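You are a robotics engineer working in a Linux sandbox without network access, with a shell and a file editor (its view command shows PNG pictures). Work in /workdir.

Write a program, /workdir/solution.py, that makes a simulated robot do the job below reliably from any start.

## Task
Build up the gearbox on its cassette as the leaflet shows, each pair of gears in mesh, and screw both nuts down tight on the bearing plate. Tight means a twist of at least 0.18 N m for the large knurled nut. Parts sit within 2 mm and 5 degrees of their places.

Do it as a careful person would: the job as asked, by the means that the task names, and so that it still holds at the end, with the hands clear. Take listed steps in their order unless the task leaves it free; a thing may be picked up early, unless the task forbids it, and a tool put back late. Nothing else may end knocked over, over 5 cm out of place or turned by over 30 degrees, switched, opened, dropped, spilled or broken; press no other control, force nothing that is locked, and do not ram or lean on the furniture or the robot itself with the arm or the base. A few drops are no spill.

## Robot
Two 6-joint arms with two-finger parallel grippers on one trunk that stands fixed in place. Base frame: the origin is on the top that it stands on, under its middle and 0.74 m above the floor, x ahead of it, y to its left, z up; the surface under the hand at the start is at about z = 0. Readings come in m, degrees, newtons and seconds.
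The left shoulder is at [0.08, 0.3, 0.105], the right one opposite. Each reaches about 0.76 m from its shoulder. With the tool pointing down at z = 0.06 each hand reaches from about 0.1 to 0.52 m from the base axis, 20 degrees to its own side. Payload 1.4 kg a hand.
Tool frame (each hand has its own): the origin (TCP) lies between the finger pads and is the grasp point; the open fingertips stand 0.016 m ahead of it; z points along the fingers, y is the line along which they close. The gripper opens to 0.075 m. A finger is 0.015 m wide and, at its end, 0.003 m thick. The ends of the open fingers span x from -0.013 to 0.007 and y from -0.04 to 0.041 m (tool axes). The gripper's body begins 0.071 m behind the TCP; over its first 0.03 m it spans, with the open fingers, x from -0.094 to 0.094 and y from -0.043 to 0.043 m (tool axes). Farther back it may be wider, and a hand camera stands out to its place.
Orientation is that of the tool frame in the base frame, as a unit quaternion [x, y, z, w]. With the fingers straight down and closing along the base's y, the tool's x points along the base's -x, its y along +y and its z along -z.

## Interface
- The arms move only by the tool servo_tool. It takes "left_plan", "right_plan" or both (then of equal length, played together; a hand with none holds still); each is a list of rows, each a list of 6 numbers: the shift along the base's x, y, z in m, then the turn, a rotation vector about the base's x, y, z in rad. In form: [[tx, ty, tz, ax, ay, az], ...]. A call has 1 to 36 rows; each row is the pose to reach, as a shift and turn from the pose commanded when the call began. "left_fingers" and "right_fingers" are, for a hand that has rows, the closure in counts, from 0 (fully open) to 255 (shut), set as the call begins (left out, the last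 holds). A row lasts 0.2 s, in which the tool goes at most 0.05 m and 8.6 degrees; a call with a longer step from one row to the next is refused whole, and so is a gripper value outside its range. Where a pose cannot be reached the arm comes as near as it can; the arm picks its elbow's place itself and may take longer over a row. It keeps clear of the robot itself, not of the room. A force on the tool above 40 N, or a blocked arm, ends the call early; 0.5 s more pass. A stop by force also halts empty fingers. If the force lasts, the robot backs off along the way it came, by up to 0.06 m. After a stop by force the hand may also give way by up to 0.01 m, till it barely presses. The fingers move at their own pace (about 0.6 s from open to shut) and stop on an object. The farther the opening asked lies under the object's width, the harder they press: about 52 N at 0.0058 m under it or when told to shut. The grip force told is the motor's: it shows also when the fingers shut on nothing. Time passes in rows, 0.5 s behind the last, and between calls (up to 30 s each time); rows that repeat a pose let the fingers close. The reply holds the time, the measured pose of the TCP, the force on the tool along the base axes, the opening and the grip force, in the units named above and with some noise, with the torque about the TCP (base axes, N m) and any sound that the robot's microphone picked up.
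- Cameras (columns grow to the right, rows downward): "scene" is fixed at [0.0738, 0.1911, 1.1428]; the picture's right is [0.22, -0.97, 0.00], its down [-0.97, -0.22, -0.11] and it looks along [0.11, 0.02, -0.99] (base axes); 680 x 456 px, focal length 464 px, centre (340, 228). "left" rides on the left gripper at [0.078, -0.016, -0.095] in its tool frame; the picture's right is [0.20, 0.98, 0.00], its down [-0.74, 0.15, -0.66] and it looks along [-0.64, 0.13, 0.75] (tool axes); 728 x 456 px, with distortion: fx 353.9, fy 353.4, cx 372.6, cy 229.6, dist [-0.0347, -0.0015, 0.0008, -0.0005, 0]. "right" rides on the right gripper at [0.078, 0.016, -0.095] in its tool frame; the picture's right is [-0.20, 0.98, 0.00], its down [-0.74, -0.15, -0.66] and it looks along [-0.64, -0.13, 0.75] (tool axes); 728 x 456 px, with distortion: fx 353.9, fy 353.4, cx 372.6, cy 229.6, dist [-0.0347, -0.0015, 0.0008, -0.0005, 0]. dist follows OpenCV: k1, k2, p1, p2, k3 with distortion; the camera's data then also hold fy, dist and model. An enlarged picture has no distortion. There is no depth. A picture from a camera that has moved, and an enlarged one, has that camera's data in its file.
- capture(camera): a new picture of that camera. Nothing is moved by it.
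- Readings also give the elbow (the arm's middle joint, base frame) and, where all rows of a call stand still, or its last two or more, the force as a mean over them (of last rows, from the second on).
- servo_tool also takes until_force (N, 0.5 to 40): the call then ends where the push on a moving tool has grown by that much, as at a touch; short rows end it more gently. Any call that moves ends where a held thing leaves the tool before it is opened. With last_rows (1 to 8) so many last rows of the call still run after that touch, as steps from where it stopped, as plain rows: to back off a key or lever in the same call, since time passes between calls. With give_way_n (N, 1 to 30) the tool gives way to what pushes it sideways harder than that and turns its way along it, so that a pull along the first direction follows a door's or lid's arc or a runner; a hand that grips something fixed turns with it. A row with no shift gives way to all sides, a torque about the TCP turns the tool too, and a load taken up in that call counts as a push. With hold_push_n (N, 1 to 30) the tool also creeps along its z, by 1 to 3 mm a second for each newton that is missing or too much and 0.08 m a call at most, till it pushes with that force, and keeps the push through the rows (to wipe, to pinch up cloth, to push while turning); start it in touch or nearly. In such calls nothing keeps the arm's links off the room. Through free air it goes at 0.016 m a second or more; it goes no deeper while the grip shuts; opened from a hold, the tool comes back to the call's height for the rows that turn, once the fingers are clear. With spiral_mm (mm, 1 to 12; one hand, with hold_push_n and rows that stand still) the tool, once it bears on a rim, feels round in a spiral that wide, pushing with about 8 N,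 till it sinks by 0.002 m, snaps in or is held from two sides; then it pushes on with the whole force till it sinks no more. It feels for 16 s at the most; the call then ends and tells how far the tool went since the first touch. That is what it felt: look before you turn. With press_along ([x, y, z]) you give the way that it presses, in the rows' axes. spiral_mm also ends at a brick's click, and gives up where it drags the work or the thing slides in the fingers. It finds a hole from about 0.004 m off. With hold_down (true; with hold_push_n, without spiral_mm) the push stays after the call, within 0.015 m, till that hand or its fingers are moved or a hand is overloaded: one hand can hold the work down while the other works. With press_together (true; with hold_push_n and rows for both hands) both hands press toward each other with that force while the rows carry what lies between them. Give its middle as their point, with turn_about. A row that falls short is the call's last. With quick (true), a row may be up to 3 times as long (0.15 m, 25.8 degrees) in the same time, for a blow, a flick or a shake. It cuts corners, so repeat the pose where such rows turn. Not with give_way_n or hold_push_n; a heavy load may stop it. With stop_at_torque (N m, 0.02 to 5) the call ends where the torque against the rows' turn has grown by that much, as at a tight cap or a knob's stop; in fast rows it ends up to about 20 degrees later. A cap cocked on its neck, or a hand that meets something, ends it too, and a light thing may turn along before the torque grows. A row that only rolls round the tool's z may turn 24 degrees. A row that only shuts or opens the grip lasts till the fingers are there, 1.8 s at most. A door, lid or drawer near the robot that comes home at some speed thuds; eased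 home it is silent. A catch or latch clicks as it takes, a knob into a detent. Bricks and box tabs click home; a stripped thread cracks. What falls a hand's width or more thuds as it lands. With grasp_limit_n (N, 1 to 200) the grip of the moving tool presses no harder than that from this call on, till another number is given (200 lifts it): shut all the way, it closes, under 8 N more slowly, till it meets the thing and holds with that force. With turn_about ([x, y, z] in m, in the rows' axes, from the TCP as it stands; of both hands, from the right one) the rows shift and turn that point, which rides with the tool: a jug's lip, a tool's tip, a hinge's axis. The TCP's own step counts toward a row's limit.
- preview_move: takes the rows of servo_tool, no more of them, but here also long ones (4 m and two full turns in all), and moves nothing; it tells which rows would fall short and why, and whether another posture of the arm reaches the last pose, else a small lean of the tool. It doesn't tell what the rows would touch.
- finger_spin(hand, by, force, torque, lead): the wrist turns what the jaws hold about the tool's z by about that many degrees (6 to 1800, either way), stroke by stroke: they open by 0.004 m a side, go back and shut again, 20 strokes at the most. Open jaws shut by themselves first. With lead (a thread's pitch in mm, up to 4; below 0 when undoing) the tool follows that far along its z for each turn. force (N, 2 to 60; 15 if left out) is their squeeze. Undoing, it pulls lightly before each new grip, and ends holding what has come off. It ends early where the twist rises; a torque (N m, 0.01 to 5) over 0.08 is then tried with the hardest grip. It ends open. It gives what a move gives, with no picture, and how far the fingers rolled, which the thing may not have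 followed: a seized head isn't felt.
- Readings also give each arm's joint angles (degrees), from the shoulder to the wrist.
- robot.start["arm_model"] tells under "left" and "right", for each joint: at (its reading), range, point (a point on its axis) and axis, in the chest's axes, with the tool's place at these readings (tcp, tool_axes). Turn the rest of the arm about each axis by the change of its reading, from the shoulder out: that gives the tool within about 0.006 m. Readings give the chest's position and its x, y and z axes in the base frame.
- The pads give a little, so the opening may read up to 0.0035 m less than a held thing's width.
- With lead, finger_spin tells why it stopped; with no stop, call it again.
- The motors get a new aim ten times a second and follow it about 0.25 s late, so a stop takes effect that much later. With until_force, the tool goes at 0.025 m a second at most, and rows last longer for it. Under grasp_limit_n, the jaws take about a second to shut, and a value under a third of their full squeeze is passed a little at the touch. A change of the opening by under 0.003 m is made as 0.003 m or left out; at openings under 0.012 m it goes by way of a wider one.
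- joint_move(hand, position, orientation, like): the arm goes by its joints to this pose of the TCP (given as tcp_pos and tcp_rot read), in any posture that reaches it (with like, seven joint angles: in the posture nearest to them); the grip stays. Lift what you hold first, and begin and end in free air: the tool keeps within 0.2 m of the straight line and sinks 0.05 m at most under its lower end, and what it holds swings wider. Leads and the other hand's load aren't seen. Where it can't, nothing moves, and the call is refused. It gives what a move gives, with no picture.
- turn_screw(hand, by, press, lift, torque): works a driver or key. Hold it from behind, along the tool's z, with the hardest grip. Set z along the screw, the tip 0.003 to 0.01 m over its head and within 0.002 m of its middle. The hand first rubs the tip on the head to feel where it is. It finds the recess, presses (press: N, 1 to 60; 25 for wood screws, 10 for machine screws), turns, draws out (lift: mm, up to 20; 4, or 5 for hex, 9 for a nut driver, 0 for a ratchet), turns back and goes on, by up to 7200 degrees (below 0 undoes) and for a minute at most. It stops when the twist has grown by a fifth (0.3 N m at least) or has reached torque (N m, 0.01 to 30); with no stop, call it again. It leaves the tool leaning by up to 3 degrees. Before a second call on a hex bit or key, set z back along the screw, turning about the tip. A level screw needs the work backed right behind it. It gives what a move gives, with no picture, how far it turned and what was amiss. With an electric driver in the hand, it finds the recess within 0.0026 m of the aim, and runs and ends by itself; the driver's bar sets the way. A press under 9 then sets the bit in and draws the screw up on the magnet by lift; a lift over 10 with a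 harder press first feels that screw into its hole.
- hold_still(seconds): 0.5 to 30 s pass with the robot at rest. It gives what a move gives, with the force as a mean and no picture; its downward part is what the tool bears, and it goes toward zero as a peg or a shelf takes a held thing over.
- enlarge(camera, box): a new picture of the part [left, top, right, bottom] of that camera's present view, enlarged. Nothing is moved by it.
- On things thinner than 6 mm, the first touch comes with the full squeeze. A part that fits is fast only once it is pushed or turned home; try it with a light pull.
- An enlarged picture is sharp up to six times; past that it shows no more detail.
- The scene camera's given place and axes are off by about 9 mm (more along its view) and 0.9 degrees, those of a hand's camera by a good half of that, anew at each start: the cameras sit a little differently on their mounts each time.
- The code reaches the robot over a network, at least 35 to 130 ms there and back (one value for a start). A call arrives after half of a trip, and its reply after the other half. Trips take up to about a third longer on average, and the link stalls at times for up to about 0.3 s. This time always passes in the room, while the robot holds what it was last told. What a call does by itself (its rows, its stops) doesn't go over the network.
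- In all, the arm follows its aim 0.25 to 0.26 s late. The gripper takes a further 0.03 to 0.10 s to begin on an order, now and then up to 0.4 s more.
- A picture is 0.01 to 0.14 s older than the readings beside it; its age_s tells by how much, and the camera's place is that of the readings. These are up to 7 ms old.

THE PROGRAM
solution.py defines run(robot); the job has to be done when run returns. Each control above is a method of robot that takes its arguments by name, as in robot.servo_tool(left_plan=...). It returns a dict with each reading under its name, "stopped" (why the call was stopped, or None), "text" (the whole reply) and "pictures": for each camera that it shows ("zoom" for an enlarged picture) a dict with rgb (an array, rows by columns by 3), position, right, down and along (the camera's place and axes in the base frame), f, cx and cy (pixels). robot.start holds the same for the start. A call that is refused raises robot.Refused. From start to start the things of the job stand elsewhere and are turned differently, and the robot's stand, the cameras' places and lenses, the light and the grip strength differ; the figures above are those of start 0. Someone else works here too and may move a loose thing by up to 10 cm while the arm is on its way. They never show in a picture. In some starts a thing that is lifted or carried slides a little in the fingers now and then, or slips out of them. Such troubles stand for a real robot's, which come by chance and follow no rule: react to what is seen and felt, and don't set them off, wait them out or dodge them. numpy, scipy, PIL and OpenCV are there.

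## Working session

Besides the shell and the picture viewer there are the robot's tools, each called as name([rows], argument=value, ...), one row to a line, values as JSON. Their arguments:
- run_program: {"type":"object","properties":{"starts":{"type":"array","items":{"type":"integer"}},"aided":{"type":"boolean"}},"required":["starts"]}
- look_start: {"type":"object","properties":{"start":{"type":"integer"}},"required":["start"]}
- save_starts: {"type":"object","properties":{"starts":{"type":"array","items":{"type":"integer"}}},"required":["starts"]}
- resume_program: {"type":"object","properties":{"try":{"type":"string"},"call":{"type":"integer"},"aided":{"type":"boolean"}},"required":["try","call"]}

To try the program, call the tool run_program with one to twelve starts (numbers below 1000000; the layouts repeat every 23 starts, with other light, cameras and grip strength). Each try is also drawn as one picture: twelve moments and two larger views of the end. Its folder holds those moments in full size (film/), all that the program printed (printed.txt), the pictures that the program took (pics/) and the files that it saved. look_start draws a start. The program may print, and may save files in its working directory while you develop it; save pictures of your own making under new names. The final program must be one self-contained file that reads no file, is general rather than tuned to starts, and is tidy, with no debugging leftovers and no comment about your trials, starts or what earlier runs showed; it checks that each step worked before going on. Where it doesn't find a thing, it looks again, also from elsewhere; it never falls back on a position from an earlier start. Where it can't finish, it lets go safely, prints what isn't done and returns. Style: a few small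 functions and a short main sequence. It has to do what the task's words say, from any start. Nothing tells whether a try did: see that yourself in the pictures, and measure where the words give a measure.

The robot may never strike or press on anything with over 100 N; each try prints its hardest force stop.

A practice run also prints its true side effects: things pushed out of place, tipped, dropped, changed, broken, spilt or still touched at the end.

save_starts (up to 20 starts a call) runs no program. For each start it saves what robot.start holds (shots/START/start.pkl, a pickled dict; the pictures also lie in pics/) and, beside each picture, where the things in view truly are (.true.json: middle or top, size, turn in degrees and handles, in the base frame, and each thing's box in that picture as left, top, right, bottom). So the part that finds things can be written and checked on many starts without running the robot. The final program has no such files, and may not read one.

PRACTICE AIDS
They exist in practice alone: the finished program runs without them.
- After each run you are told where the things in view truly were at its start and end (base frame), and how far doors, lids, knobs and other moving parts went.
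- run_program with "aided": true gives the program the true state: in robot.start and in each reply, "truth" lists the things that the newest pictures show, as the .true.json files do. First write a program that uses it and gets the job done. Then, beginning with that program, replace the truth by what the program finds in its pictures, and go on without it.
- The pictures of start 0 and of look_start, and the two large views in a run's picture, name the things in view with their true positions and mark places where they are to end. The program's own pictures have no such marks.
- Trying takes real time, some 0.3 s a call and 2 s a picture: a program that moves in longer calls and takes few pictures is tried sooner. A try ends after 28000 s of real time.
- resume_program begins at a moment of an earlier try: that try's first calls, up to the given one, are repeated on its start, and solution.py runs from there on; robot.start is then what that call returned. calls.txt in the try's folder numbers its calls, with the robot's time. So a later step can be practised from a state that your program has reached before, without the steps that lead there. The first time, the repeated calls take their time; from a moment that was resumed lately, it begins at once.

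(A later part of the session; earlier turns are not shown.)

```bash
cd /workdir && cat src/g_find.py src/e_plan.py
```

```text
from f_bench import *


# ---------------------------------------------------------------- finding the parts

def find_leaflet(bench, pictures):
    guesses = [bench.cassette @ flat(0, .22, 0, yaw * DEG) @ LEANING for yaw in range(-6, 7, 2)]
    W = slide(pictures, LEAFLET, guesses, lattice((.04, .14, 0), .004), .004)
    W, _, score = fit(pictures, LEAFLET, W, [.01, .01, .001, .003, .01, .03], (5, 3.5, 2.5, 2))
    log('leaflet', score, W[:3, 3])  # DEV
    bench.furniture.append((LEAFLET, W) if score > .5 else (BACKDROP, guesses[3] @ flat(1.2, 0)))


def blobs(bench, picture):
    """What stands out from the table and is not known yet, as rectangles on it: (pose, length and breadth)."""
    for shape, W in bench.solids() + [(STAND, np.eye(4))]:
        for piece in shape.pieces():
            picture.blank(apply(W, piece), 11)
    strong = (norm(np.dstack(picture.slopes(1)), axis=2) > .2) & (picture.free > 0)
    strong = cv2.morphologyEx(strong.astype(np.uint8), cv2.MORPH_CLOSE, np.ones((3, 3)))
    for patch in cv2.findContours(strong, cv2.RETR_EXTERNAL, cv2.CHAIN_APPROX_NONE)[0]:
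        (x, y), sides, angle = cv2.minAreaRect(picture.on_plane(patch[:, 0], .01)[:, :2].astype(np.float32))
        if min(sides) > .015 and max(sides) < .3 and -.05 < x < .65 and abs(y - bench.cassette[1, 3]) < .55:
            yield flat(x, y, 0, (angle + 90 * (sides[1] > sides[0])) * DEG), np.sort(sides)[::-1]


def coloured(picture, shape, W):
    """Whether the shape's marks have their colours in the picture."""
    pixels = picture.rgb[picture.free > 0][::20] + 1.
    wood = pixels[(pixels[:, 0] > pixels[:, 1]) & (pixels[:, 1] > 1.1 * pixels[:, 2])]
    for P, colour in shape.marks:
        P = apply(W, P[~shape.hides(P, (inv(W) @ picture.pose)[:3, 3])])
        if not len(P):
            continue
        if not len(wood) or not picture.sees(P).any():
            return False
        seen = sample(picture.rgb, picture.pixels(P[picture.sees(P)])[None])[0] + 1.
        r, g, b = np.log(np.median(seen, 0) / np.median(wood, 0))
        if (abs(np.subtract([r - g, b - g, g], COLOUR[colour])) > [.42, .65, .75]).any():
            return False
    return True


def facing(picture, shape, W):
    """Whether a part shows enough of its face; seen edge on, a disc looks like any two lines."""
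    ray = picture.pose[:3, 3] - W[:3, 3]
    return shape.slender or abs(W[:3, 2] @ ray) > (.12 if shape is NUT else .4) * norm(ray)


def plausible(bench, picture, shape, W):
    """Whether a find is well in view, has the right colours, and does not lie tumbled among other people's things."""
    in_view = len(picture.edges(shape, W)[0]) > .6 * len(picture.edges(shape, W, all_over=True)[0])
    foreign = bench.surveyed and not upright(W) and W[1, 3] > max(bench.span) + .04
    return in_view and not foreign and facing(picture, shape, W) and coloured(picture, shape, W)


def locate(picture, shape, guesses, moves, step):
    """The likeliest pose of a loose thing among the shifted guesses, and a score from 0 to 1 for it."""
    W = slide([picture], shape, guesses, moves, step)
    turns = [0] if len(free_yaws(shape, W)) > 2 else np.arange(-6, 7, 2) * DEG
    if len(turns) > 1:
        W = slide([picture], shape, [nudge(W, [0, 0, 0, 0, 0, turn]) for turn in turns], lattice((.007, .007, 0), .001))
    doubt = .0001 if W[2, 2] < -.99 else .003  # a bare underside tells little about its height
    W, _, score = fit([picture], shape, W, [.005, .005, doubt, .005, .005, max(turns) + 1e-5], BLURS[2:])
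    return W, score


def identify(bench, picture, kinds, rectangle, sides):
    """The things that a picture shows in a rectangle on the table; kinds gives the shapes with their rests."""
    options, found = [], []
    for shape, rests in kinds.items():
        for rest in rests:
            size = np.sort(np.ptp(apply(rest, shape.hull()), axis=0)[:2])[::-1]
            if (sides > .6 * size).all():
                turns, step = ([0], .0015) if len(free_yaws(shape, rest)) > 2 else (np.arange(0, 360, 10) * DEG, .003)
                moves = lattice((*(sides - size).clip(0) / 2 + .009, 0), max(step, sides.prod() ** .5 / 100))
                guesses = [spun(rectangle, turn) @ rest for turn in turns]
                options.append((shape, *locate(picture, shape, guesses, moves @ rectangle[:3, :3].T, step)))
    log('  options', [(NAMES(s), round(tilt_of(W) / DEG), round(float(c), 2)) for s, W, c in sorted(options, key=lambda o: -o[2])[:4]], picture.n)  # DEV
    for shape, W, score in sorted(options, key=lambda option: -option[2]):
        if score > .55 and plausible(bench, picture, shape, W) and not any(clash((shape, W), thing) for thing in found):
            found.append((shape, W))
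            log('  identified', NAMES(shape), round(score, 2), W[:3, 3] * 1e3, round(W[2, 2], 2))  # DEV
    return found


def notice(bench, arm, thorough=False):
    """Take a closer look at all unknown things in the hand's view; if thorough, also at what parts may stand on."""
    view, kinds = arm.look(), {shape: shape.rests[:1] for shape in [part.shape for part in bench.loose] + [BLOCK]}
    kinds.update({part.shape: part.shape.rests for part in bench.loose
                  if part.pose is None and (bench.surveyed or 'shaft' in part.name)})
    holders = [(CASSETTE, bench.cassette)] + [thing for thing in bench.furniture if thing[0] is BLOCK]
    holders = [(W, shape.size()[:2] + .02) for shape, W in holders if thorough and view.sees(W[None, :3, 3])[0]]
    for rectangle, sides in [*blobs(bench, view), *holders]:
        picture = arm.look(rectangle[:3, 3] + [0, 0, .02], sides[0] + .04, [(bench.assembly, bench.cassette)])
        for shape, W in identify(bench, picture, kinds, rectangle, sides):
            if not clash((shape, W), (bench.assembly, bench.cassette)):
                bench.record(shape, W)


def look_at(arm, shape, W, screens=(), margin=.03):
    return arm.look(apply(W, shape.middle()), shape.size().max() + margin, screens)


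def sight_assembly(bench, arm):
    """Where the assembly is as this hand sees it from here."""
    picture = arm.look(screens=[(arm.load[0].shape, arm.tool() @ arm.load[1])] if arm.load else [])
    W, _, score = fit([picture], bench.assembly, bench.cassette, [.003] * 3 + [.005] * 3, BLURS[1:])
    log('assembly', round(score, 2), mmdeg(delta(W, bench.cassette))); show('assembly', picture, (bench.assembly, W))  # DEV
    return W if score > .35 else bench.cassette


def check_seat(bench, arm, part):
    """Look whether a part is on the assembly; gives how far above its place it is, or None."""
    cassette = sight_assembly(bench, arm)
    goal = cassette @ part.place
    picture = look_at(arm, part.shape, goal, [(bench.assembly, cassette)])
    W = slide([picture], part.shape, [goal], lattice((0, 0, .006), .0005) + [0, 0, .005], .0005)
    W, _, score = fit([picture], part.shape, W, [.0005, .0005, .003, .015, .015, .005])
    log('seat', part.name, round(score, 2), mmdeg(delta(W, goal))); show('seat', picture, (part.shape, W))  # DEV
    if score > .4:
        part.pose = bench.cassette @ inv(cassette) @ W
        return delta(W, goal)[2]


def tumbles(picture, shape, point):
    """All the ways in which a part with its middle at this point can show its face."""
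    step, middle = (6 if shape.size().max() > .1 else 30) * DEG, shape.middle()
    turns = [rot([0, 0, yaw]) @ rot([0, tilt, 0]) for tilt in np.arange(0, tilt_of(shape.rests[-1]) + .4, np.pi / 8)
             for yaw in np.arange(0, 2 * np.pi if np.sin(tilt) > .1 or len(shape.boxes) else step, step)]
    return [W for W in (pose(R, point - R @ middle) for R in turns) if facing(picture, shape, W)]


def locate_aslant(picture, shape, point):
    """The likeliest pose of a part near this point, however it is tilted, and a score from 0 to 1 for it."""
    poses, moves = tumbles(picture, shape, point), lattice((.012, .012, 0), .0015)
    scores = line_up([picture], shape, poses, moves, .0015)
    guesses = [flat(*moves[scores[i].argmax()]) @ poses[i] for i in np.argsort(-scores.max(1))[:8]]
    fits = [fit([picture], shape, W, [.015] * 3 + [.2] * 3, BLURS[1:]) for W in guesses]
    W, _, score = max(fits, key=lambda found: found[2])
    return W, score


def supported(bench, shape, W):
    """Whether a part at W would rest on something, without being sunk in it or in the place of another part."""
    hull = apply(W, shape.hull())
    free = gaps(np.c_[hull, np.zeros(len(hull))], bench.solids() + [(TABLE, np.eye(4))])
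    taken = any(clash((shape, W), (part.shape, part.pose)) for part in bench.parts if part.pose is not None)
    return hull[:, 2].min() > -.006 and free.min() < .007 and np.mean((free == 0) & (hull[:, 2] > 0)) < .4 and not taken


def rummage(bench, arm, part, centre):
    """Look round a point for a lost part that lies on something or leans against it."""
    shape, picture, moves = part.shape, arm.look(centre, .26), lattice((.11, .13, 0), .003)
    for u in np.vstack([picture.edges(*thing)[1] for thing in bench.solids()]).astype(int):
        cv2.circle(picture.free, u.tolist(), 5, 0, -1)
    heights = [.015] + [part.place[2, 3] + .01] * int(part.place[2, 3] > .04)
    poses = [W for z in heights for W in tumbles(picture, shape, np.r_[centre[:2], z])]
    scores = line_up([picture], shape, poses, moves, .003)
    for _ in range(6 if poses else 0):
        i, j = divmod(scores.argmax(), len(moves))
        point = apply(poses[i], shape.middle()) + moves[j]
        scores[:, norm(moves - moves[j], axis=1) < .012] = -1
        picture = arm.look(point, shape.size().max() + .04)
        W, score = locate_aslant(picture, shape, point)
        log('  rummage %.2f tilt %d' % (score, tilt_of(W) / DEG), apply(W, shape.middle()) * 1e3, supported(bench, shape, W), picture.n); score > .5 and show('rummage', picture, (shape, W))  # DEV
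        if score > .6 and supported(bench, shape, W) and plausible(bench, picture, shape, W):
            part.pose = W
            return


def look_about(bench, arm, part, near):
    """Look for a lost part in its place, then round the point where it was lost and round the cassette."""
    view, middle = arm.look(), bench.cassette[:3, 3]
    if view.sees(middle[None])[0]:
        check_seat(bench, arm, part)
    for centre in [near, middle] if norm(near - middle) > .06 else [middle]:
        if part.pose is None and view.sees(centre[None])[0]:
            rummage(bench, arm, part, centre)


def search(bench, wanted, near=None):
    """Look over the table, first near a given point, till the wanted parts are found."""
    y = bench.cassette[1, 3]
    cells = table_cells(0, .56, y - .48, y + .48)
    interest = np.ones(len(cells)) if near is None else 1 / (1 + (norm((cells - near)[:, :2], axis=1) / .08) ** 3)
    for count, arm in enumerate([bench.arms[0]] * 12 + [bench.arms[1]] * 4 + [bench.arms[0]] * 6):
        if all(part.pose is not None for part in wanted):
            return
        calibrate(bench, arm)
        postures, views = outlooks(arm, cells, DICE.choice(cells, 500, p=interest / interest.sum()))
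        interest *= 1 - .85 * views[visit(bench, arm, postures, views @ interest)]
        log('view', count, arm.q / DEG)  # DEV
        notice(bench, arm, thorough=count > 3)
        if near is not None and wanted[0].pose is None and count < 12:
            look_about(bench, arm, wanted[0], near * [1, 1, 0])
from d_arm import *


# ---------------------------------------------------------------- planning

LEANS = np.array([0, 10, -10, 20, -20, 30, -30, 40, -40, 50]) * DEG
RAISING_LEANS = np.array([-65, -70, -60, -75, -55]) * DEG  # to stand up a shaft that lies on its side
ASIDE = np.array([0, -4, 4, -8, 8, -15, 15, -22, 22, -30, 30]) * DEG  # from the mean tilt of a tumbled part
REGRIP_BY, RELEASE_BY, MESH_TWIST = .014, .006, 11 * DEG
PARK = np.array([0, -36, 80, 40, 0, 0]) * DEG
DICE = np.random.default_rng(0)


def cheapest(options):
    return min(options, key=lambda option: option[0])


def gaps(balls, things):
    """Each ball's distance from the nearest of the things."""
    P = balls[..., :3].reshape(-1, 3)
    near = np.min([shape.distance(apply(inv(W), P)) for shape, W in things], axis=0)
    return near.reshape(balls.shape[:-1]) - balls[..., 3]


def folded(arm, q):
    """Whether the wrist comes too near the base's axis, or the hand's camera too near the upper arm."""
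    T = inv(flat(.06, .3 * arm.side, .105, q[0])) @ forward(arm.side, q)
    camera = (inv(pose(rot([0, q[1], 0]), (.02, 0, 0))) @ T @ arm.given_mount)[:3, 3]
    return apply(T, -TCP)[0] < .04 or norm(camera - [0, 0, np.clip(camera[2], 0, UPPER)]) < .07


def spun(W, yaw):
    return W @ flat(0, 0, 0, yaw)


def grasp(part, lean, yaw=0):
    """The tool's pose in the part's frame, with the fingertips at the part's grip height."""
    R = rot([0, 0, yaw]) @ rot([0, np.pi - lean, 0])
    pad = np.array([-.5, 0, 12]) * MM
    under = 0 if part.tumbled else .004 * np.cos(lean) + .0055 * abs(np.sin(lean))
    return pose(R, [part.shape.middle()[0], 0, part.tip + under] - R @ pad)


def free_yaws(shape, W):
    """The turns about its own axis under which a part at W is as good to grasp."""
    return [0] if len(shape.boxes) else [0, np.pi] if abs(W[2, 2]) < .9 else np.arange(0, 360, 8) * DEG


class Stop:
    """Where the hand comes straight down to, with a part or for it, and the room that it needs there."""

    def __init__(self, part, W, taking=False, placed=False):
        clear = (part.shape.hull() @ W[2, :3]).max() - part.tip * W[2, 2] + .012
        self.pose, self.opening, self.placed = W, part.opening() if taking else part.width + RELEASE_BY, placed
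        self.lift = max(.035, clear, (part.entry + .012) * placed)
        self.swing = [-MESH_TWIST, MESH_TWIST] if placed and 'gear' in part.name else []
        self.yaws, self.leans = free_yaws(part.shape, W), LEANS


def best_yaw(arm, part, stop, G, things):
    """The cheapest turn of a part at a stop under which the arm can reach the grasp G: (cost, yaw)."""
    ranked, best = [], (np.inf, None)
    for yaw in stop.yaws:
        postures = [arm.joints(raised(spun(stop.pose, yaw) @ G, h)) for h in (0, stop.lift)]
        room = min(map(slack, postures)) / DEG  # high over a stop, the hand may fall a little short
        if room > -2 and slack(postures[0]) > 2.5 * DEG and not any(folded(arm, q) for q in postures):
            cost = .3 * abs(postures[0][5]) + max(0, 1 - room / 12) + 2 * max(0, 2.5 - room) + arm.ill_luck(postures[1])
            ranked.append((cost, yaw, postures))
    for cost, yaw, postures in sorted(ranked, key=lambda entry: entry[0]):
        if cost > best[0]:
            break
        swung = [arm.joints(spun(stop.pose, yaw + turn) @ G) for turn in stop.swing]
        sweep = np.linspace(*(arm.balls(q, stop.opening) for q in postures), int(stop.lift / .012) + 2)
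        free = gaps(np.array([*sweep, *(arm.balls(q, part.width) for q in swung)]), things)
        own = gaps(sweep[0, HAND:], [(part.shape, stop.pose)]).min()
        tips, gap = free[:, :TIPS].min(), min(free[:, TIPS:].min(), own)
        if min(tips, gap) > -.003 and all(slack(q) > DEG for q in swung):
            cost += 3 * max(0, 1 - gap / .012) ** 2 + max(0, 1 - tips / .005) + 10 * (tips < -.001 or gap < .002)
            if cost < best[0] and arm.allowed(postures[0]):
                best = cost, yaw
    return best


def plan_carry(arm, part, start, end, things):
    """How the arm best takes a part from one stop to another: (cost, grasp, the part's yaw at the start)."""
    best, leans = (np.inf, None, None), [(lean, (lean / (25 * DEG)) ** 2) for lean in end.leans]
    if not (upright(start.pose) and upright(end.pose)):
        halfway = np.outer((tilt_of(start.pose) + tilt_of(end.pose)) / 2 + ASIDE, [1, -1]).ravel()
        leans = [(lean, rank / 10) for rank, lean in enumerate(RAISING_LEANS if end.placed else halfway)]
    for lean, cost in leans:
        for G in [grasp(part, lean, yaw) for yaw in (0, np.pi)[:1 + len(part.shape.boxes)]]:
            put = cost + best_yaw(arm, part, end, G, things)[0] if cost < best[0] else np.inf
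            if put < best[0]:
                take, yaw = best_yaw(arm, part, start, G, things)
                best = cheapest([best, (put + take, G, yaw)])
    return best


def plan_stroke(arm, nut, stop, things):
    """Restrict a nut's stop to the grasp that allows the widest clockwise stroke."""
    options = []
    for lean in LEANS:
        tools = [stop.pose @ grasp(nut, lean, yaw) for yaw in np.arange(60) * 6 * DEG]
        postures = [arm.joints(T) for T in tools]
        good = [slack(q) > 4 * DEG and not folded(arm, q) and gaps(arm.balls(q, .04), things)[TIPS:].min() > .003
                for q in postures]
        for first in range(60):
            steps = next((n for n in range(26) if not good[first - n]), 26) - 1
            if steps > 5 and slack(arm.joints(raised(tools[first], stop.lift))) > 5 * DEG:
                rolls = postures[first][5] + postures[first - steps][5]
                cost = 25 / steps + (lean / (40 * DEG)) ** 2 + .02 * abs(rolls) + arm.ill_luck(postures[first])
                options.append((cost, lean, first, steps))
    if not options:
        raise Setback('the nut cannot be turned from here')
    _, lean, first, steps = cheapest(options)
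    stop.leans, stop.yaws, stop.swing = [lean], [first * 6 * DEG], [-steps * 6 * DEG]


def joint_line(side, a, b):
    """Postures from a to b, near enough to each other for half a row each."""
    probe = [forward(side, q) for q in np.linspace(a, b, 9)]
    steps = np.array([delta(B, A) for A, B in zip(probe, probe[1:])])
    rows = 8 * max(norm(steps[:, :3], axis=1).max() / .016, norm(steps[:, 3:], axis=1).max() / .058)
    return list(np.linspace(a, b, int(rows) + 2)[1:])


def detour(arm, goal, boldness):
    """Random postures to pass on the way to the goal posture; with a boldness near 1 they lie far off the direct way."""
    ups = [arm.joints(raised(arm.tool(q), min(1, 12 * boldness) * DICE.uniform(0, .14))) for q in (arm.goal, goal)]
    swerves = DICE.uniform([-.3, -.9, -.6, -.6, -.3, -.4], [.3, 0, .4, .3, .3, .4], (2, 6))
    a, b = ups + min(1, 5 * boldness) * DICE.random((2, 1)) * swerves
    return [a, *(np.r_[q[0], PARK[1:5], q[5]] for q in (a, b) if boldness > .67), b]


def route(arm, goal, opening, things):
    """Postures that lead to the goal posture, clear of the things and slower near them; a load goes low and level."""
    hull = apply(arm.load[1], arm.load[0].shape.hull()) if arm.load else np.zeros((0, 3))

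    def survey(postures):
        balls = np.array([np.vstack([arm.balls(q, opening), np.c_[apply(arm.tool(q), hull), hull[:, 0] * 0 + MM]])
                          for q in postures])
        return balls[..., :3], gaps(balls, things)

    def clear(postures, margin):
        spots, free = survey(postures)
        for end, gap in ends:
            margin = np.minimum(margin, np.minimum(gap - .3 * abs(gap), .01) + .15 * norm(spots - end, axis=2))
        return (free >= margin).all() and not any(folded(arm, q) for q in postures[1:])

    def through(vias):
        stops = [arm.goal, *np.clip(vias, LOW + 2 * DEG, HIGH - 2 * DEG), goal]
        return [q for a, b in zip(stops, stops[1:]) for q in joint_line(arm.side, a, b)]

    def risk(postures):
        return sum(abs(W[2, 3] - .04) + .05 * tilt_of(W) + .03 for W in (arm.tool(q) @ arm.load[1] for q in postures))

    ends = list(zip(*survey([arm.goal, goal])))
    for boldness in np.linspace(0, 1, 300):
        vias, margin = detour(arm, goal, boldness), .03 - .02 * boldness
        path = through(vias)
        if clear(path[::5], margin) and clear(path, margin):
            break
    else:
        raise Setback('no free way for the %s arm' % arm.name)
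    for _ in range(150 if arm.load else 0):
        shifts = DICE.normal([0, 0, -.01, 0, 0, 0], [.03, .03, .02, .06, .06, .15], (len(vias), 6))
        shifts *= DICE.random((len(vias), 1))
        moved = [arm.joints(nudge(arm.tool(q), shift)) for q, shift in zip(vias, shifts)]
        other = through(moved)
        if risk(other) < risk(path) and all(clear(other[::stride], min(margin, .02)) for stride in (5, 1)):
            vias, path = moved, other
    log('route', round(boldness * 300), len(path))  # DEV
    return [q for i, (q, gap) in enumerate(zip(path, survey(path)[1])) if i % 2 or gap.min() < .03]
```

```bash
cd /workdir && cat src/f_bench.py src/d_arm.py
```

```text
from e_plan import *


# ---------------------------------------------------------------- the bench

SIGHTINGS = 11
PARKED_ARM = Shape(boxes=[(-150, 100, -60, 60, 100, 620), (0, 320, -60, 60, 400, 660)])
CLUTTER = Shape(boxes=[(-100, 900, -1200, 1200, 0, 130)])  # whatever may stand where no one has looked yet
BACKDROP = Shape(boxes=[(-2400, 0, 0, 300, 0, 330)])  # where leaflets may stand


def clash(a, b):
    """Whether the middle of one of two things lies in the other one."""
    return any(shape.distance(apply(inv(W) @ V, other.middle()[None]))[0] < .002
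               for (shape, W), (other, V) in ((a, b), (b, a)))


class Bench:
    """The two arms, and what they have seen."""

    def __init__(self, robot):
        self.arms, self.busy = [Arm(robot, 'left'), Arm(robot, 'right')], None
        self.parts = parts_in_order()
        self.loose, self.assembly, self.cassette = list(self.parts), CASSETTE, None
        self.furniture, self.span, self.surveyed = [], [], False

    def solids(self, without=None):
        """The shapes and poses of all that has been found."""
        found = [(part.shape, part.pose) for part in self.loose if part is not without]
        return [(shape, W) for shape, W in found + [(self.assembly, self.cassette)] + self.furniture if W is not None]

    def obstacles(self, arm, without=None, unseen=False):
        """All that an arm has to keep clear of; beyond the job's own things that may be anything."""
        unseen = unseen or not self.surveyed
        span = (self.span or [0]) + [part.pose[1, 3] for part in self.loose if part.pose is not None]
        wall, beyond = min(-.38, min(span) - .13, span[0] - .45 if unseen else 0), max(span) + .045
        limits = Shape(boxes=[(-900, 900, -2000, wall / MM, 0, 2000), (150, 900, beyond / MM, 2000, 0, 50)])
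        things = [(shape, np.eye(4)) for shape in [TABLE, STAND, limits] + [CLUTTER] * unseen]
        things += [(PARKED_ARM, flat(0, -.3 * arm.side)),
                   (BACKDROP, flat(.44, -1.2 if unseen else beyond + .03, 0, -np.pi / 2) @ LEANING)]
        return things + self.solids(arm.load[0] if arm.load else without)

    def record(self, shape, W):
        """Note where a thing of this shape has been seen."""
        twins = [part for part in self.loose if part.shape is shape]
        self.furniture = [thing for thing in self.furniture if thing[0] is not BLOCK or not clash(thing, (shape, W))]
        if twins:
            min(twins, key=lambda part: .02 if part.pose is None else norm(delta(part.pose, W)[:2])).pose = W
            self.span += [] if self.surveyed else [W[1, 3]]
        elif not any(clash(thing, (shape, W)) for thing in self.solids()):
            self.furniture.append((shape, W))

    def add(self, part):
        """From now on the part belongs to the assembly."""
        self.loose.remove(part)
        self.assembly = self.assembly.joined(part.shape, part.place[:3, 3])

    def travel(self, arm, goal, opening=None):
        """Bring an arm to a posture, with the other one parked."""
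        if self.busy not in (arm, None):
            self.park()
        self.busy, arm.trim = arm, np.zeros(6)
        way = route(arm, goal, arm.width if opening is None else opening, self.obstacles(arm))
        stopped = arm.play(way + [goal] * 2, opening)
        if stopped:
            raise Setback('the %s arm was stopped on its way (%s)' % (arm.name, stopped))

    def park(self):
        if self.busy:
            self.travel(self.busy, PARK)
        self.busy = None


def wake(arm):
    """Measure the camera's mount, then lift the hand out of its first pose and park the arm."""
    arm.find_mount()
    T, axis = arm.tool(), rot([0, 0, arm.q[0]]) @ [0, -1, 0]
    low, high = nudge(T, np.r_[0, 0, .025, .1 * axis]), nudge(T, np.r_[0, 0, .09, .35 * axis])
    way = [arm.joints(X) for X in line(T, low, .01) + line(low, high)]
    back = np.r_[way[-1][0], PARK[1:]]
    arm.play(way + (joint_line(arm.side, way[-1], back) + joint_line(arm.side, back, PARK))[::2] + [PARK])


def outlooks(arm, points, targets):
    """Random postures that face one of the targets, and how well each shows each of the points (0 to 1)."""
    postures, base = [], [.06, .3 * arm.side, 0]
    samples = DICE.uniform([0, -50, 45, 55, -55, -112], [0, 30, 140, 84, 55, 112], (5000, 6)) * DEG
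    for q, target in zip(samples, DICE.choice(targets, len(samples)) - base):
        camera = arm.tool(q) @ arm.mount
        ray = camera[:3, :3] @ [DICE.uniform(-.6, .6), -.3, 1]
        spot = camera[:3, 3] - ray * camera[2, 3] / ray[2] - base
        q[0] = np.arctan2(target[1], target[0]) - np.arctan2(spot[1], spot[0])
        if ray[2] < -.75 and abs(norm(spot) - norm(target)) < .12 and slack(q) > 4 * DEG and not folded(arm, q):
            postures.append(q)
    cameras = np.reshape([arm.tool(q) @ arm.mount for q in postures], (-1, 4, 4))
    rays = points - cameras[:, None, :3, 3]
    x, y, z = np.einsum('cji,cpj->icp', cameras[:, :3, :3], rays)
    far = norm(rays, axis=2)
    inside = (abs(x) < .9 * z) & (y > -.57 * z) & (y < np.minimum(.6 * abs(x) - .15 * z, .25 * z))
    steep, near = 3 * (-rays[..., 2] / far - .5), (.85 - far) / .4
    return np.reshape(postures, (-1, 6)), inside * steep.clip(0, 1) * near.clip(0, 1)


def visit(bench, arm, postures, merits):
    """Go to the best of the postures that is clear of everything; gives its index."""
    things = bench.obstacles(arm, unseen=True)
    for i in np.argsort(-merits)[:(merits > 0).sum()]:
        if gaps(arm.balls(postures[i], 0), things).min() > .035:
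            bench.travel(arm, postures[i], 0)
            return i
    raise Setback('no place to look from')


def table_cells(x0, x1, y0, y1):
    return lattice(((x1 - x0) / 2, (y1 - y0) / 2, 0), .03) + [(x0 + x1) / 2, (y0 + y1) / 2, 0]


# ---------------------------------------------------------------- the cassette and the calibration

def match_cassette(picture, shape, guesses, reach):
    W = slide([picture], shape, guesses, lattice((reach, reach, 0), .004), .004)
    return fit([picture], shape, W, [.02] * 3 + [.06] * 3, BLURS)


def greenness(picture, P):
    r, g, _ = sample(picture.rgb, picture.pixels(P)[None])[0].astype(float).T
    return ((g - r) / (g + r + 1)).max()


def spot_cassette(picture):
    """The cassette's pose, if the picture shows its dark red base, its edges and its green band; else None."""
    r, g, b = cv2.GaussianBlur(picture.rgb, (0, 0), 1).astype(float).transpose(2, 0, 1)
    red = picture.on_plane(np.argwhere((r > 1.35 * g) & (b > .75 * g) & (picture.free > 0))[::20, ::-1], 0)
    band = np.c_[np.full(12, POSTS[1]), np.zeros(12), np.linspace(70, 103, 12)] * MM
    for _ in range(3):
        if len(red) < 20:
            break
        near = norm(red[:, None] - red[::5], axis=2) < .1
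        patch = near[:, near.sum(0).argmax()]
        middle, red = red[patch].mean(0), red[~patch]
        W, _, _ = match_cassette(picture, CASSETTE, [flat(*middle, yaw) for yaw in np.arange(0, 360, 10) * DEG], .05)
        for guess in (W, W @ flat(.008, 0, 0, np.pi)):
            W, _, score = match_cassette(picture, CASSETTE, [guess], 0)
            log('spot', round(score, 2), round(greenness(picture, apply(W, band)), 2), W[:3, 3], yaw_of(W) / DEG)  # DEV
            if score > .68 and greenness(picture, apply(W, band)) > .12:
                return W


def find_cassette(bench):
    """Look over the table, with each hand in turn, till one sees the cassette; the nearer arm comes first."""
    for arm in bench.arms * 3:
        cells = table_cells(.15, .45, *sorted([-.06 * arm.side, .48 * arm.side]))
        unseen = np.ones(len(cells))
        for _ in range(3):
            postures, views = outlooks(arm, cells, cells)
            unseen *= 1 - .8 * views[visit(bench, arm, postures, views @ unseen)]
            W = spot_cassette(arm.look())
            if W is not None:
                bench.cassette, bench.span = flat(W[0, 3], W[1, 3], 0, yaw_of(W)), [W[1, 3]]
                bench.arms.sort(key=lambda arm: -arm.side * W[1, 3])
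                return
    raise Setback('the cassette was not found')


def calibrate(bench, arm):
    """Look at the cassette from many postures, and fit the arm's errors to what is seen."""
    tried, pictures = [PARK], []
    while len(arm.sightings) < SIGHTINGS:
        if len(tried) > 25:
            raise Setback('the %s arm could not be calibrated' % arm.name)
        postures, views = outlooks(arm, apply(bench.cassette, CASSETTE.hull()[::9]), [bench.cassette[:3, 3]])
        novelty = norm((postures[:, None] - tried) * [1.5, 2, 1.5, 1, 1.2, .5], axis=2).min(1)
        tried.append(postures[visit(bench, arm, postures, ((views > 0).mean(1) > .7) * views.mean(1) * novelty)])
        pictures.append((arm.q, arm.look()))
        W, _, _ = match_cassette(pictures[-1][1], bench.assembly, [bench.cassette], .05 if len(arm.sightings) < 4 else .016)
        picture = arm.look(apply(W, CASSETTE.middle()), .22)
        W, info, score = fit([picture], bench.assembly, W, [.02] * 3 + [.06] * 3)
        log('sighting', round(score, 2), arm.q / DEG, mmdeg(delta(W, bench.cassette))); score < .6 and show('cal', picture, (bench.assembly, W))  # DEV
        if score > .55:
            doubt = inv(info + np.eye(6)) + np.diag([.0005] * 3 + [.003] * 3) ** 2
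            arm.sightings.append((arm.q, inv(picture.pose) @ W, np.linalg.cholesky(inv(doubt)).T))
            solve_errors(bench, arm, move_cassette=arm is bench.arms[0])
    for q, picture in pictures:
        picture.pose = arm.tool(q) @ arm.mount
    return [picture for _, picture in pictures]


def solve_errors(bench, arm, move_cassette):
    """Least squares for the arm's errors; the first arm also tells where the cassette is."""
    def cassette(x):
        return bench.cassette @ flat(*x[24:26] * .01, 0, x[26] * .01) if move_cassette else bench.cassette

    def misfits(x):
        seen = [root @ delta(arm.tool(q, x[:24] * arm.SPREAD) @ arm.mount @ W, cassette(x)) for q, W, root in arm.sightings]
        return np.concatenate([x[:24], x[24:] / 20, *seen])

    x = least_squares(misfits, np.r_[arm.errors / arm.SPREAD, 0, 0, 0], loss='soft_l1', f_scale=2, ftol=1e-3).x
    log('  solved', np.sqrt((misfits(x)[27:] ** 2).mean()).round(2), x[:24].round(1))  # DEV
    arm.errors, bench.cassette = x[:24] * arm.SPREAD, cassette(x)
from c_parts import *


# ---------------------------------------------------------------- the arm

FINGER_BALLS = [(3.5, 14.5, 1.5), (-4.5, 14.5, 1.5), (3, 7, 2.2), (-11, 7, 2), (2, -2, 3), (-18, -2, 2.5), (1, -11, 4),
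                (-12, -11, 4), (-26, -11, 3), (-1, -20, 6), (-17, -20, 5), (-34, -20, 3), (-3, -30, 8), (-22, -30, 7),
                (-43, -30, 4), (-5, -40, 10), (-28, -40, 9), (-54, -40, 5), (-6, -55, 13), (-30, -55, 13),
                (-55, -57, 12), (-80, -59, 11)]
HAND_BALLS = ([(x, y, -68, 10) for x in np.linspace(-84, -4, 7) for y in np.linspace(-33, 33, 6)]
              + [(-44, 0, z, 36) for z in (-105, -135, -165)] + [(x, 0, -105, 16) for x in (10, 40)])
TIPS, HAND = 8, 2 * len(FINGER_BALLS)  # where the fingertips and the fingers end in Arm.balls
DRAG = np.array([.16, .42, .24, .24, .26, .24]) * DEG  # how far friction holds each joint behind its command


class Setback(Exception):
    """A step did not work; it may be tried again."""


class Arm:
    """One arm. Poses are true poses of the fingers, by the arm's calibration."""

    SPREAD = np.r_[[.04] * 6, [.008] * 6, .002, .002, .002, .006, .006, .006, .008, .008, .004, .015, .015, .01]

    def __init__(self, robot, name):
        self.robot, self.name, self.side = robot, name, 1 if name == 'left' else -1
        self.errors = np.zeros(24)  # joint offsets, joint sag, the hand's pose, the stand's pose
        self.sightings = []  # of the cassette: posture, its pose in the camera's frame, weights
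        self.load = None  # the held part and its pose in the tool frame
        self.mishaps = []  # postures at which the present step has failed
        self.verdicts = {}  # what the robot has said about postures near its body
        self.read(robot.start)
        self.aim, self.goal, self.lead, self.trim = self.reading, self.q, np.zeros(6), np.zeros(6)
        self.given_mount = self.mount = inv(self.reading) @ Picture(robot.start['pictures'][name]).pose

    def read(self, reply):
        turn = Rotation.from_quat(reply[self.name + '_tcp_rot']).as_matrix()
        self.reading = pose(turn, reply[self.name + '_tcp_pos'])
        self.q = inverse(self.side, self.reading)
        self.width, self.reply = reply[self.name + '_grip_width'], reply
        return reply

    def tool(self, q=None, errors=None):
        q, e = self.q if q is None else q, self.errors if errors is None else errors
        bent = q + e[:6] + e[6:12] * weight_torques(q)
        return nudge(np.eye(4), e[18:]) @ forward(self.side, bent) @ nudge(np.eye(4), e[12:18])

    def joints(self, T):
        e = self.errors
        bent = inverse(self.side, inv(nudge(np.eye(4), e[18:])) @ T @ inv(nudge(np.eye(4), e[12:18])))
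        q = bent - e[:6]
        for _ in range(2):
            q = bent - e[:6] - e[6:12] * weight_torques(q)
        return q

    def ill_luck(self, q):
        """What it costs to try a posture again that is like those that have failed."""
        return 2 * sum(norm(q - mishap) < 25 * DEG for mishap in self.mishaps)

    def allowed(self, q):
        """Whether the robot lets the hand go to this posture, and a little lower, without meeting its own body."""
        balls, key = self.balls(q, .04), tuple(q.round(3))
        if key not in self.verdicts and (STAND.distance(balls[:, :3]) - balls[:, 3]).min() < .05:
            rows = [delta(raised(forward(self.side, q), -.004), self.aim).tolist()]
            self.verdicts[key] = 'no clear posture' not in self.robot.preview_move(**{self.name + '_plan': rows})['text']
        return self.verdicts.get(key, True)

    def play(self, postures, opening=None, **options):
        """Run through joint postures, each joint led by its friction; gives the reason for a stop, or None."""
        if opening is not None:
            options[self.name + '_fingers'] = int(np.clip(255 * (1 - opening / .075), 0, 255))
        poses = [self.aim]
        for q in np.clip(postures, LOW + DEG, HIGH - DEG):
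            moving = abs(q - self.goal) > .06 * DEG
            self.lead = np.where(moving, np.sign(q - self.goal) * DRAG, self.lead)
            self.goal = np.where(moving, q, self.goal)
            poses += line(poses[-1], forward(self.side, q + self.lead + self.trim), .045, .14)
        del poses[0]
        while poses:
            rows = list(takewhile(lambda row: norm(row[3:]) < 3, [delta(T, self.aim).tolist() for T in poses[:36]]))
            try:
                reply = self.read(self.robot.servo_tool(**{self.name + '_plan': rows}, **options))
            except self.robot.Refused:
                self.relax()
                raise
            self.aim, poses = poses[len(rows) - 1], poses[len(rows):]
            trace(self, options)  # DEV
            if 'out of reach' in reply['text']:
                self.relax()
                raise Setback('the %s arm could not reach' % self.name)
            if reply['stopped']:
                self.relax()
                return reply['stopped']

    def relax(self):
        """Command the pose that the hand has got to."""
        self.aim, self.goal, self.lead, self.trim = self.reading, self.q, np.zeros(6), np.zeros(6)
        self.read(self.robot.joint_move(hand=self.name, position=self.aim[:3, 3].tolist(),
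                                        orientation=Rotation.from_matrix(self.aim[:3, :3]).as_quat().tolist(),
                                        like=list(self.reply[self.name + '_joint angles'])))
        trace(self, 'relax')  # DEV

    def follow(self, poses, opening=None, **options):
        return self.play([self.joints(T) for T in poses], opening, **options)

    def go(self, T, step=.012, **options):
        return self.follow(line(self.tool(self.goal), T, step), **options)

    def wait(self, rows=2, opening=None):
        return self.play([self.goal] * rows, opening)

    def settle(self, T, heights=(.008, .004)):
        """Come down to T in small steps, trimming the command by what each step misses."""
        for h in (*heights, 0, 0, 0):
            X = raised(T, h)
            if self.follow(line(self.tool(self.goal), X, .006) + [X]):
                raise Setback('the %s hand met something' % self.name)
            miss = delta(self.tool(), X)
            log('   miss', mmdeg(miss))  # DEV
            if h == 0 and norm(miss[:2]) < .0009 and abs(miss[2]) < .0012:
                break
            self.trim = (self.trim + .8 * (self.goal - self.q)).clip(-DEG, DEG)
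            self.lead = self.lead * (self.lead * (self.goal - self.q) > 0)
        self.lead = np.zeros(6)

    def look(self, at=None, size=0, screens=()):
        """A picture from the hand's camera: all of its view, or a field of that size round a point."""
        box, T = [0, 0, 728, 456], self.tool()
        if at is not None:
            X = apply(inv(T @ self.mount), at)
            half = np.clip(177 * size / X[2], 38, 228) * np.array([1.596, 1])
            middle = np.clip(354 * X[:2] / X[2] + [372.6, 229.6], half, [728, 456] - half)
            box = [int(v) for v in (*(middle - half), *(middle + half))]
        picture = Picture(self.robot.enlarge(camera=self.name, box=box)['pictures']['zoom'])
        picture.pose, picture.screens = T @ self.mount, list(screens)
        for finger in both_fingers(np.vstack([FINGER, FINGER_BACK]), self.width):
            for piece in (finger[:5], finger[[0, 4, 5, 6, 7, 8, 9]], PALM):
                picture.blank(apply(T, piece * MM))
        keep(self, picture, at, size)  # DEV
        return picture

    def find_mount(self):
        """Measure how the camera sits on the hand, from the outline of the fingers."""
        picture = Picture(self.robot.enlarge(camera=self.name, box=[0, 0, 728, 456])['pictures']['zoom'])
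        keep(self, picture, None, 0)  # DEV
        picture.pose, fingers = self.given_mount, Shape(paths=both_fingers(FINGER, self.width), step=.4)
        moves = lattice((.016, .016, .008), .001) * [1, 1, 2] @ picture.pose[:3, :3].T
        W = slide([picture], fingers, [np.eye(4)], moves)
        W, _, score = fit([picture], fingers, W, [.01] * 3 + [.008] * 3, (3, 2, 1.5, 1, 1))
        log('mount', self.name, round(score, 2), mmdeg(delta(W, np.eye(4)))); show('mount', picture, (fingers, W))  # DEV
        self.mount = inv(W) @ self.given_mount if score > .5 else self.given_mount

    def balls(self, q, opening):
        """Fingertips, fingers, hand and arm as balls (x, y, z, r), in that order."""
        T = self.tool(q)
        wrist = T @ pose(rot([0, 0, -q[5]]) @ rot([-q[4], 0, 0]), -TCP)
        fingers = [(x, side * (opening / MM / 2 + r), z, r) for x, z, r in FINGER_BALLS for side in (1, -1)]
        hand = np.array(fingers + HAND_BALLS + [(78, -16 * self.side, -103, 24)]) * MM
        motor = np.array([(-40, 0, 0, 40), (-72, 0, 0, 42), (0, 0, -74, 45)]) * MM
        elbow = apply(flat(.06, .3 * self.side, .105, q[0]), UPPER * np.array([np.sin(q[1]), 0, np.cos(q[1])]))
        links = np.linspace(apply(wrist, motor[2, :3]), elbow, 5)[1:]
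        return np.c_[np.vstack([apply(T, hand[:, :3]), apply(wrist, motor[:, :3]), links]),
                     np.r_[hand[:, 3], motor[:, 3], [.05] * 4]]
```

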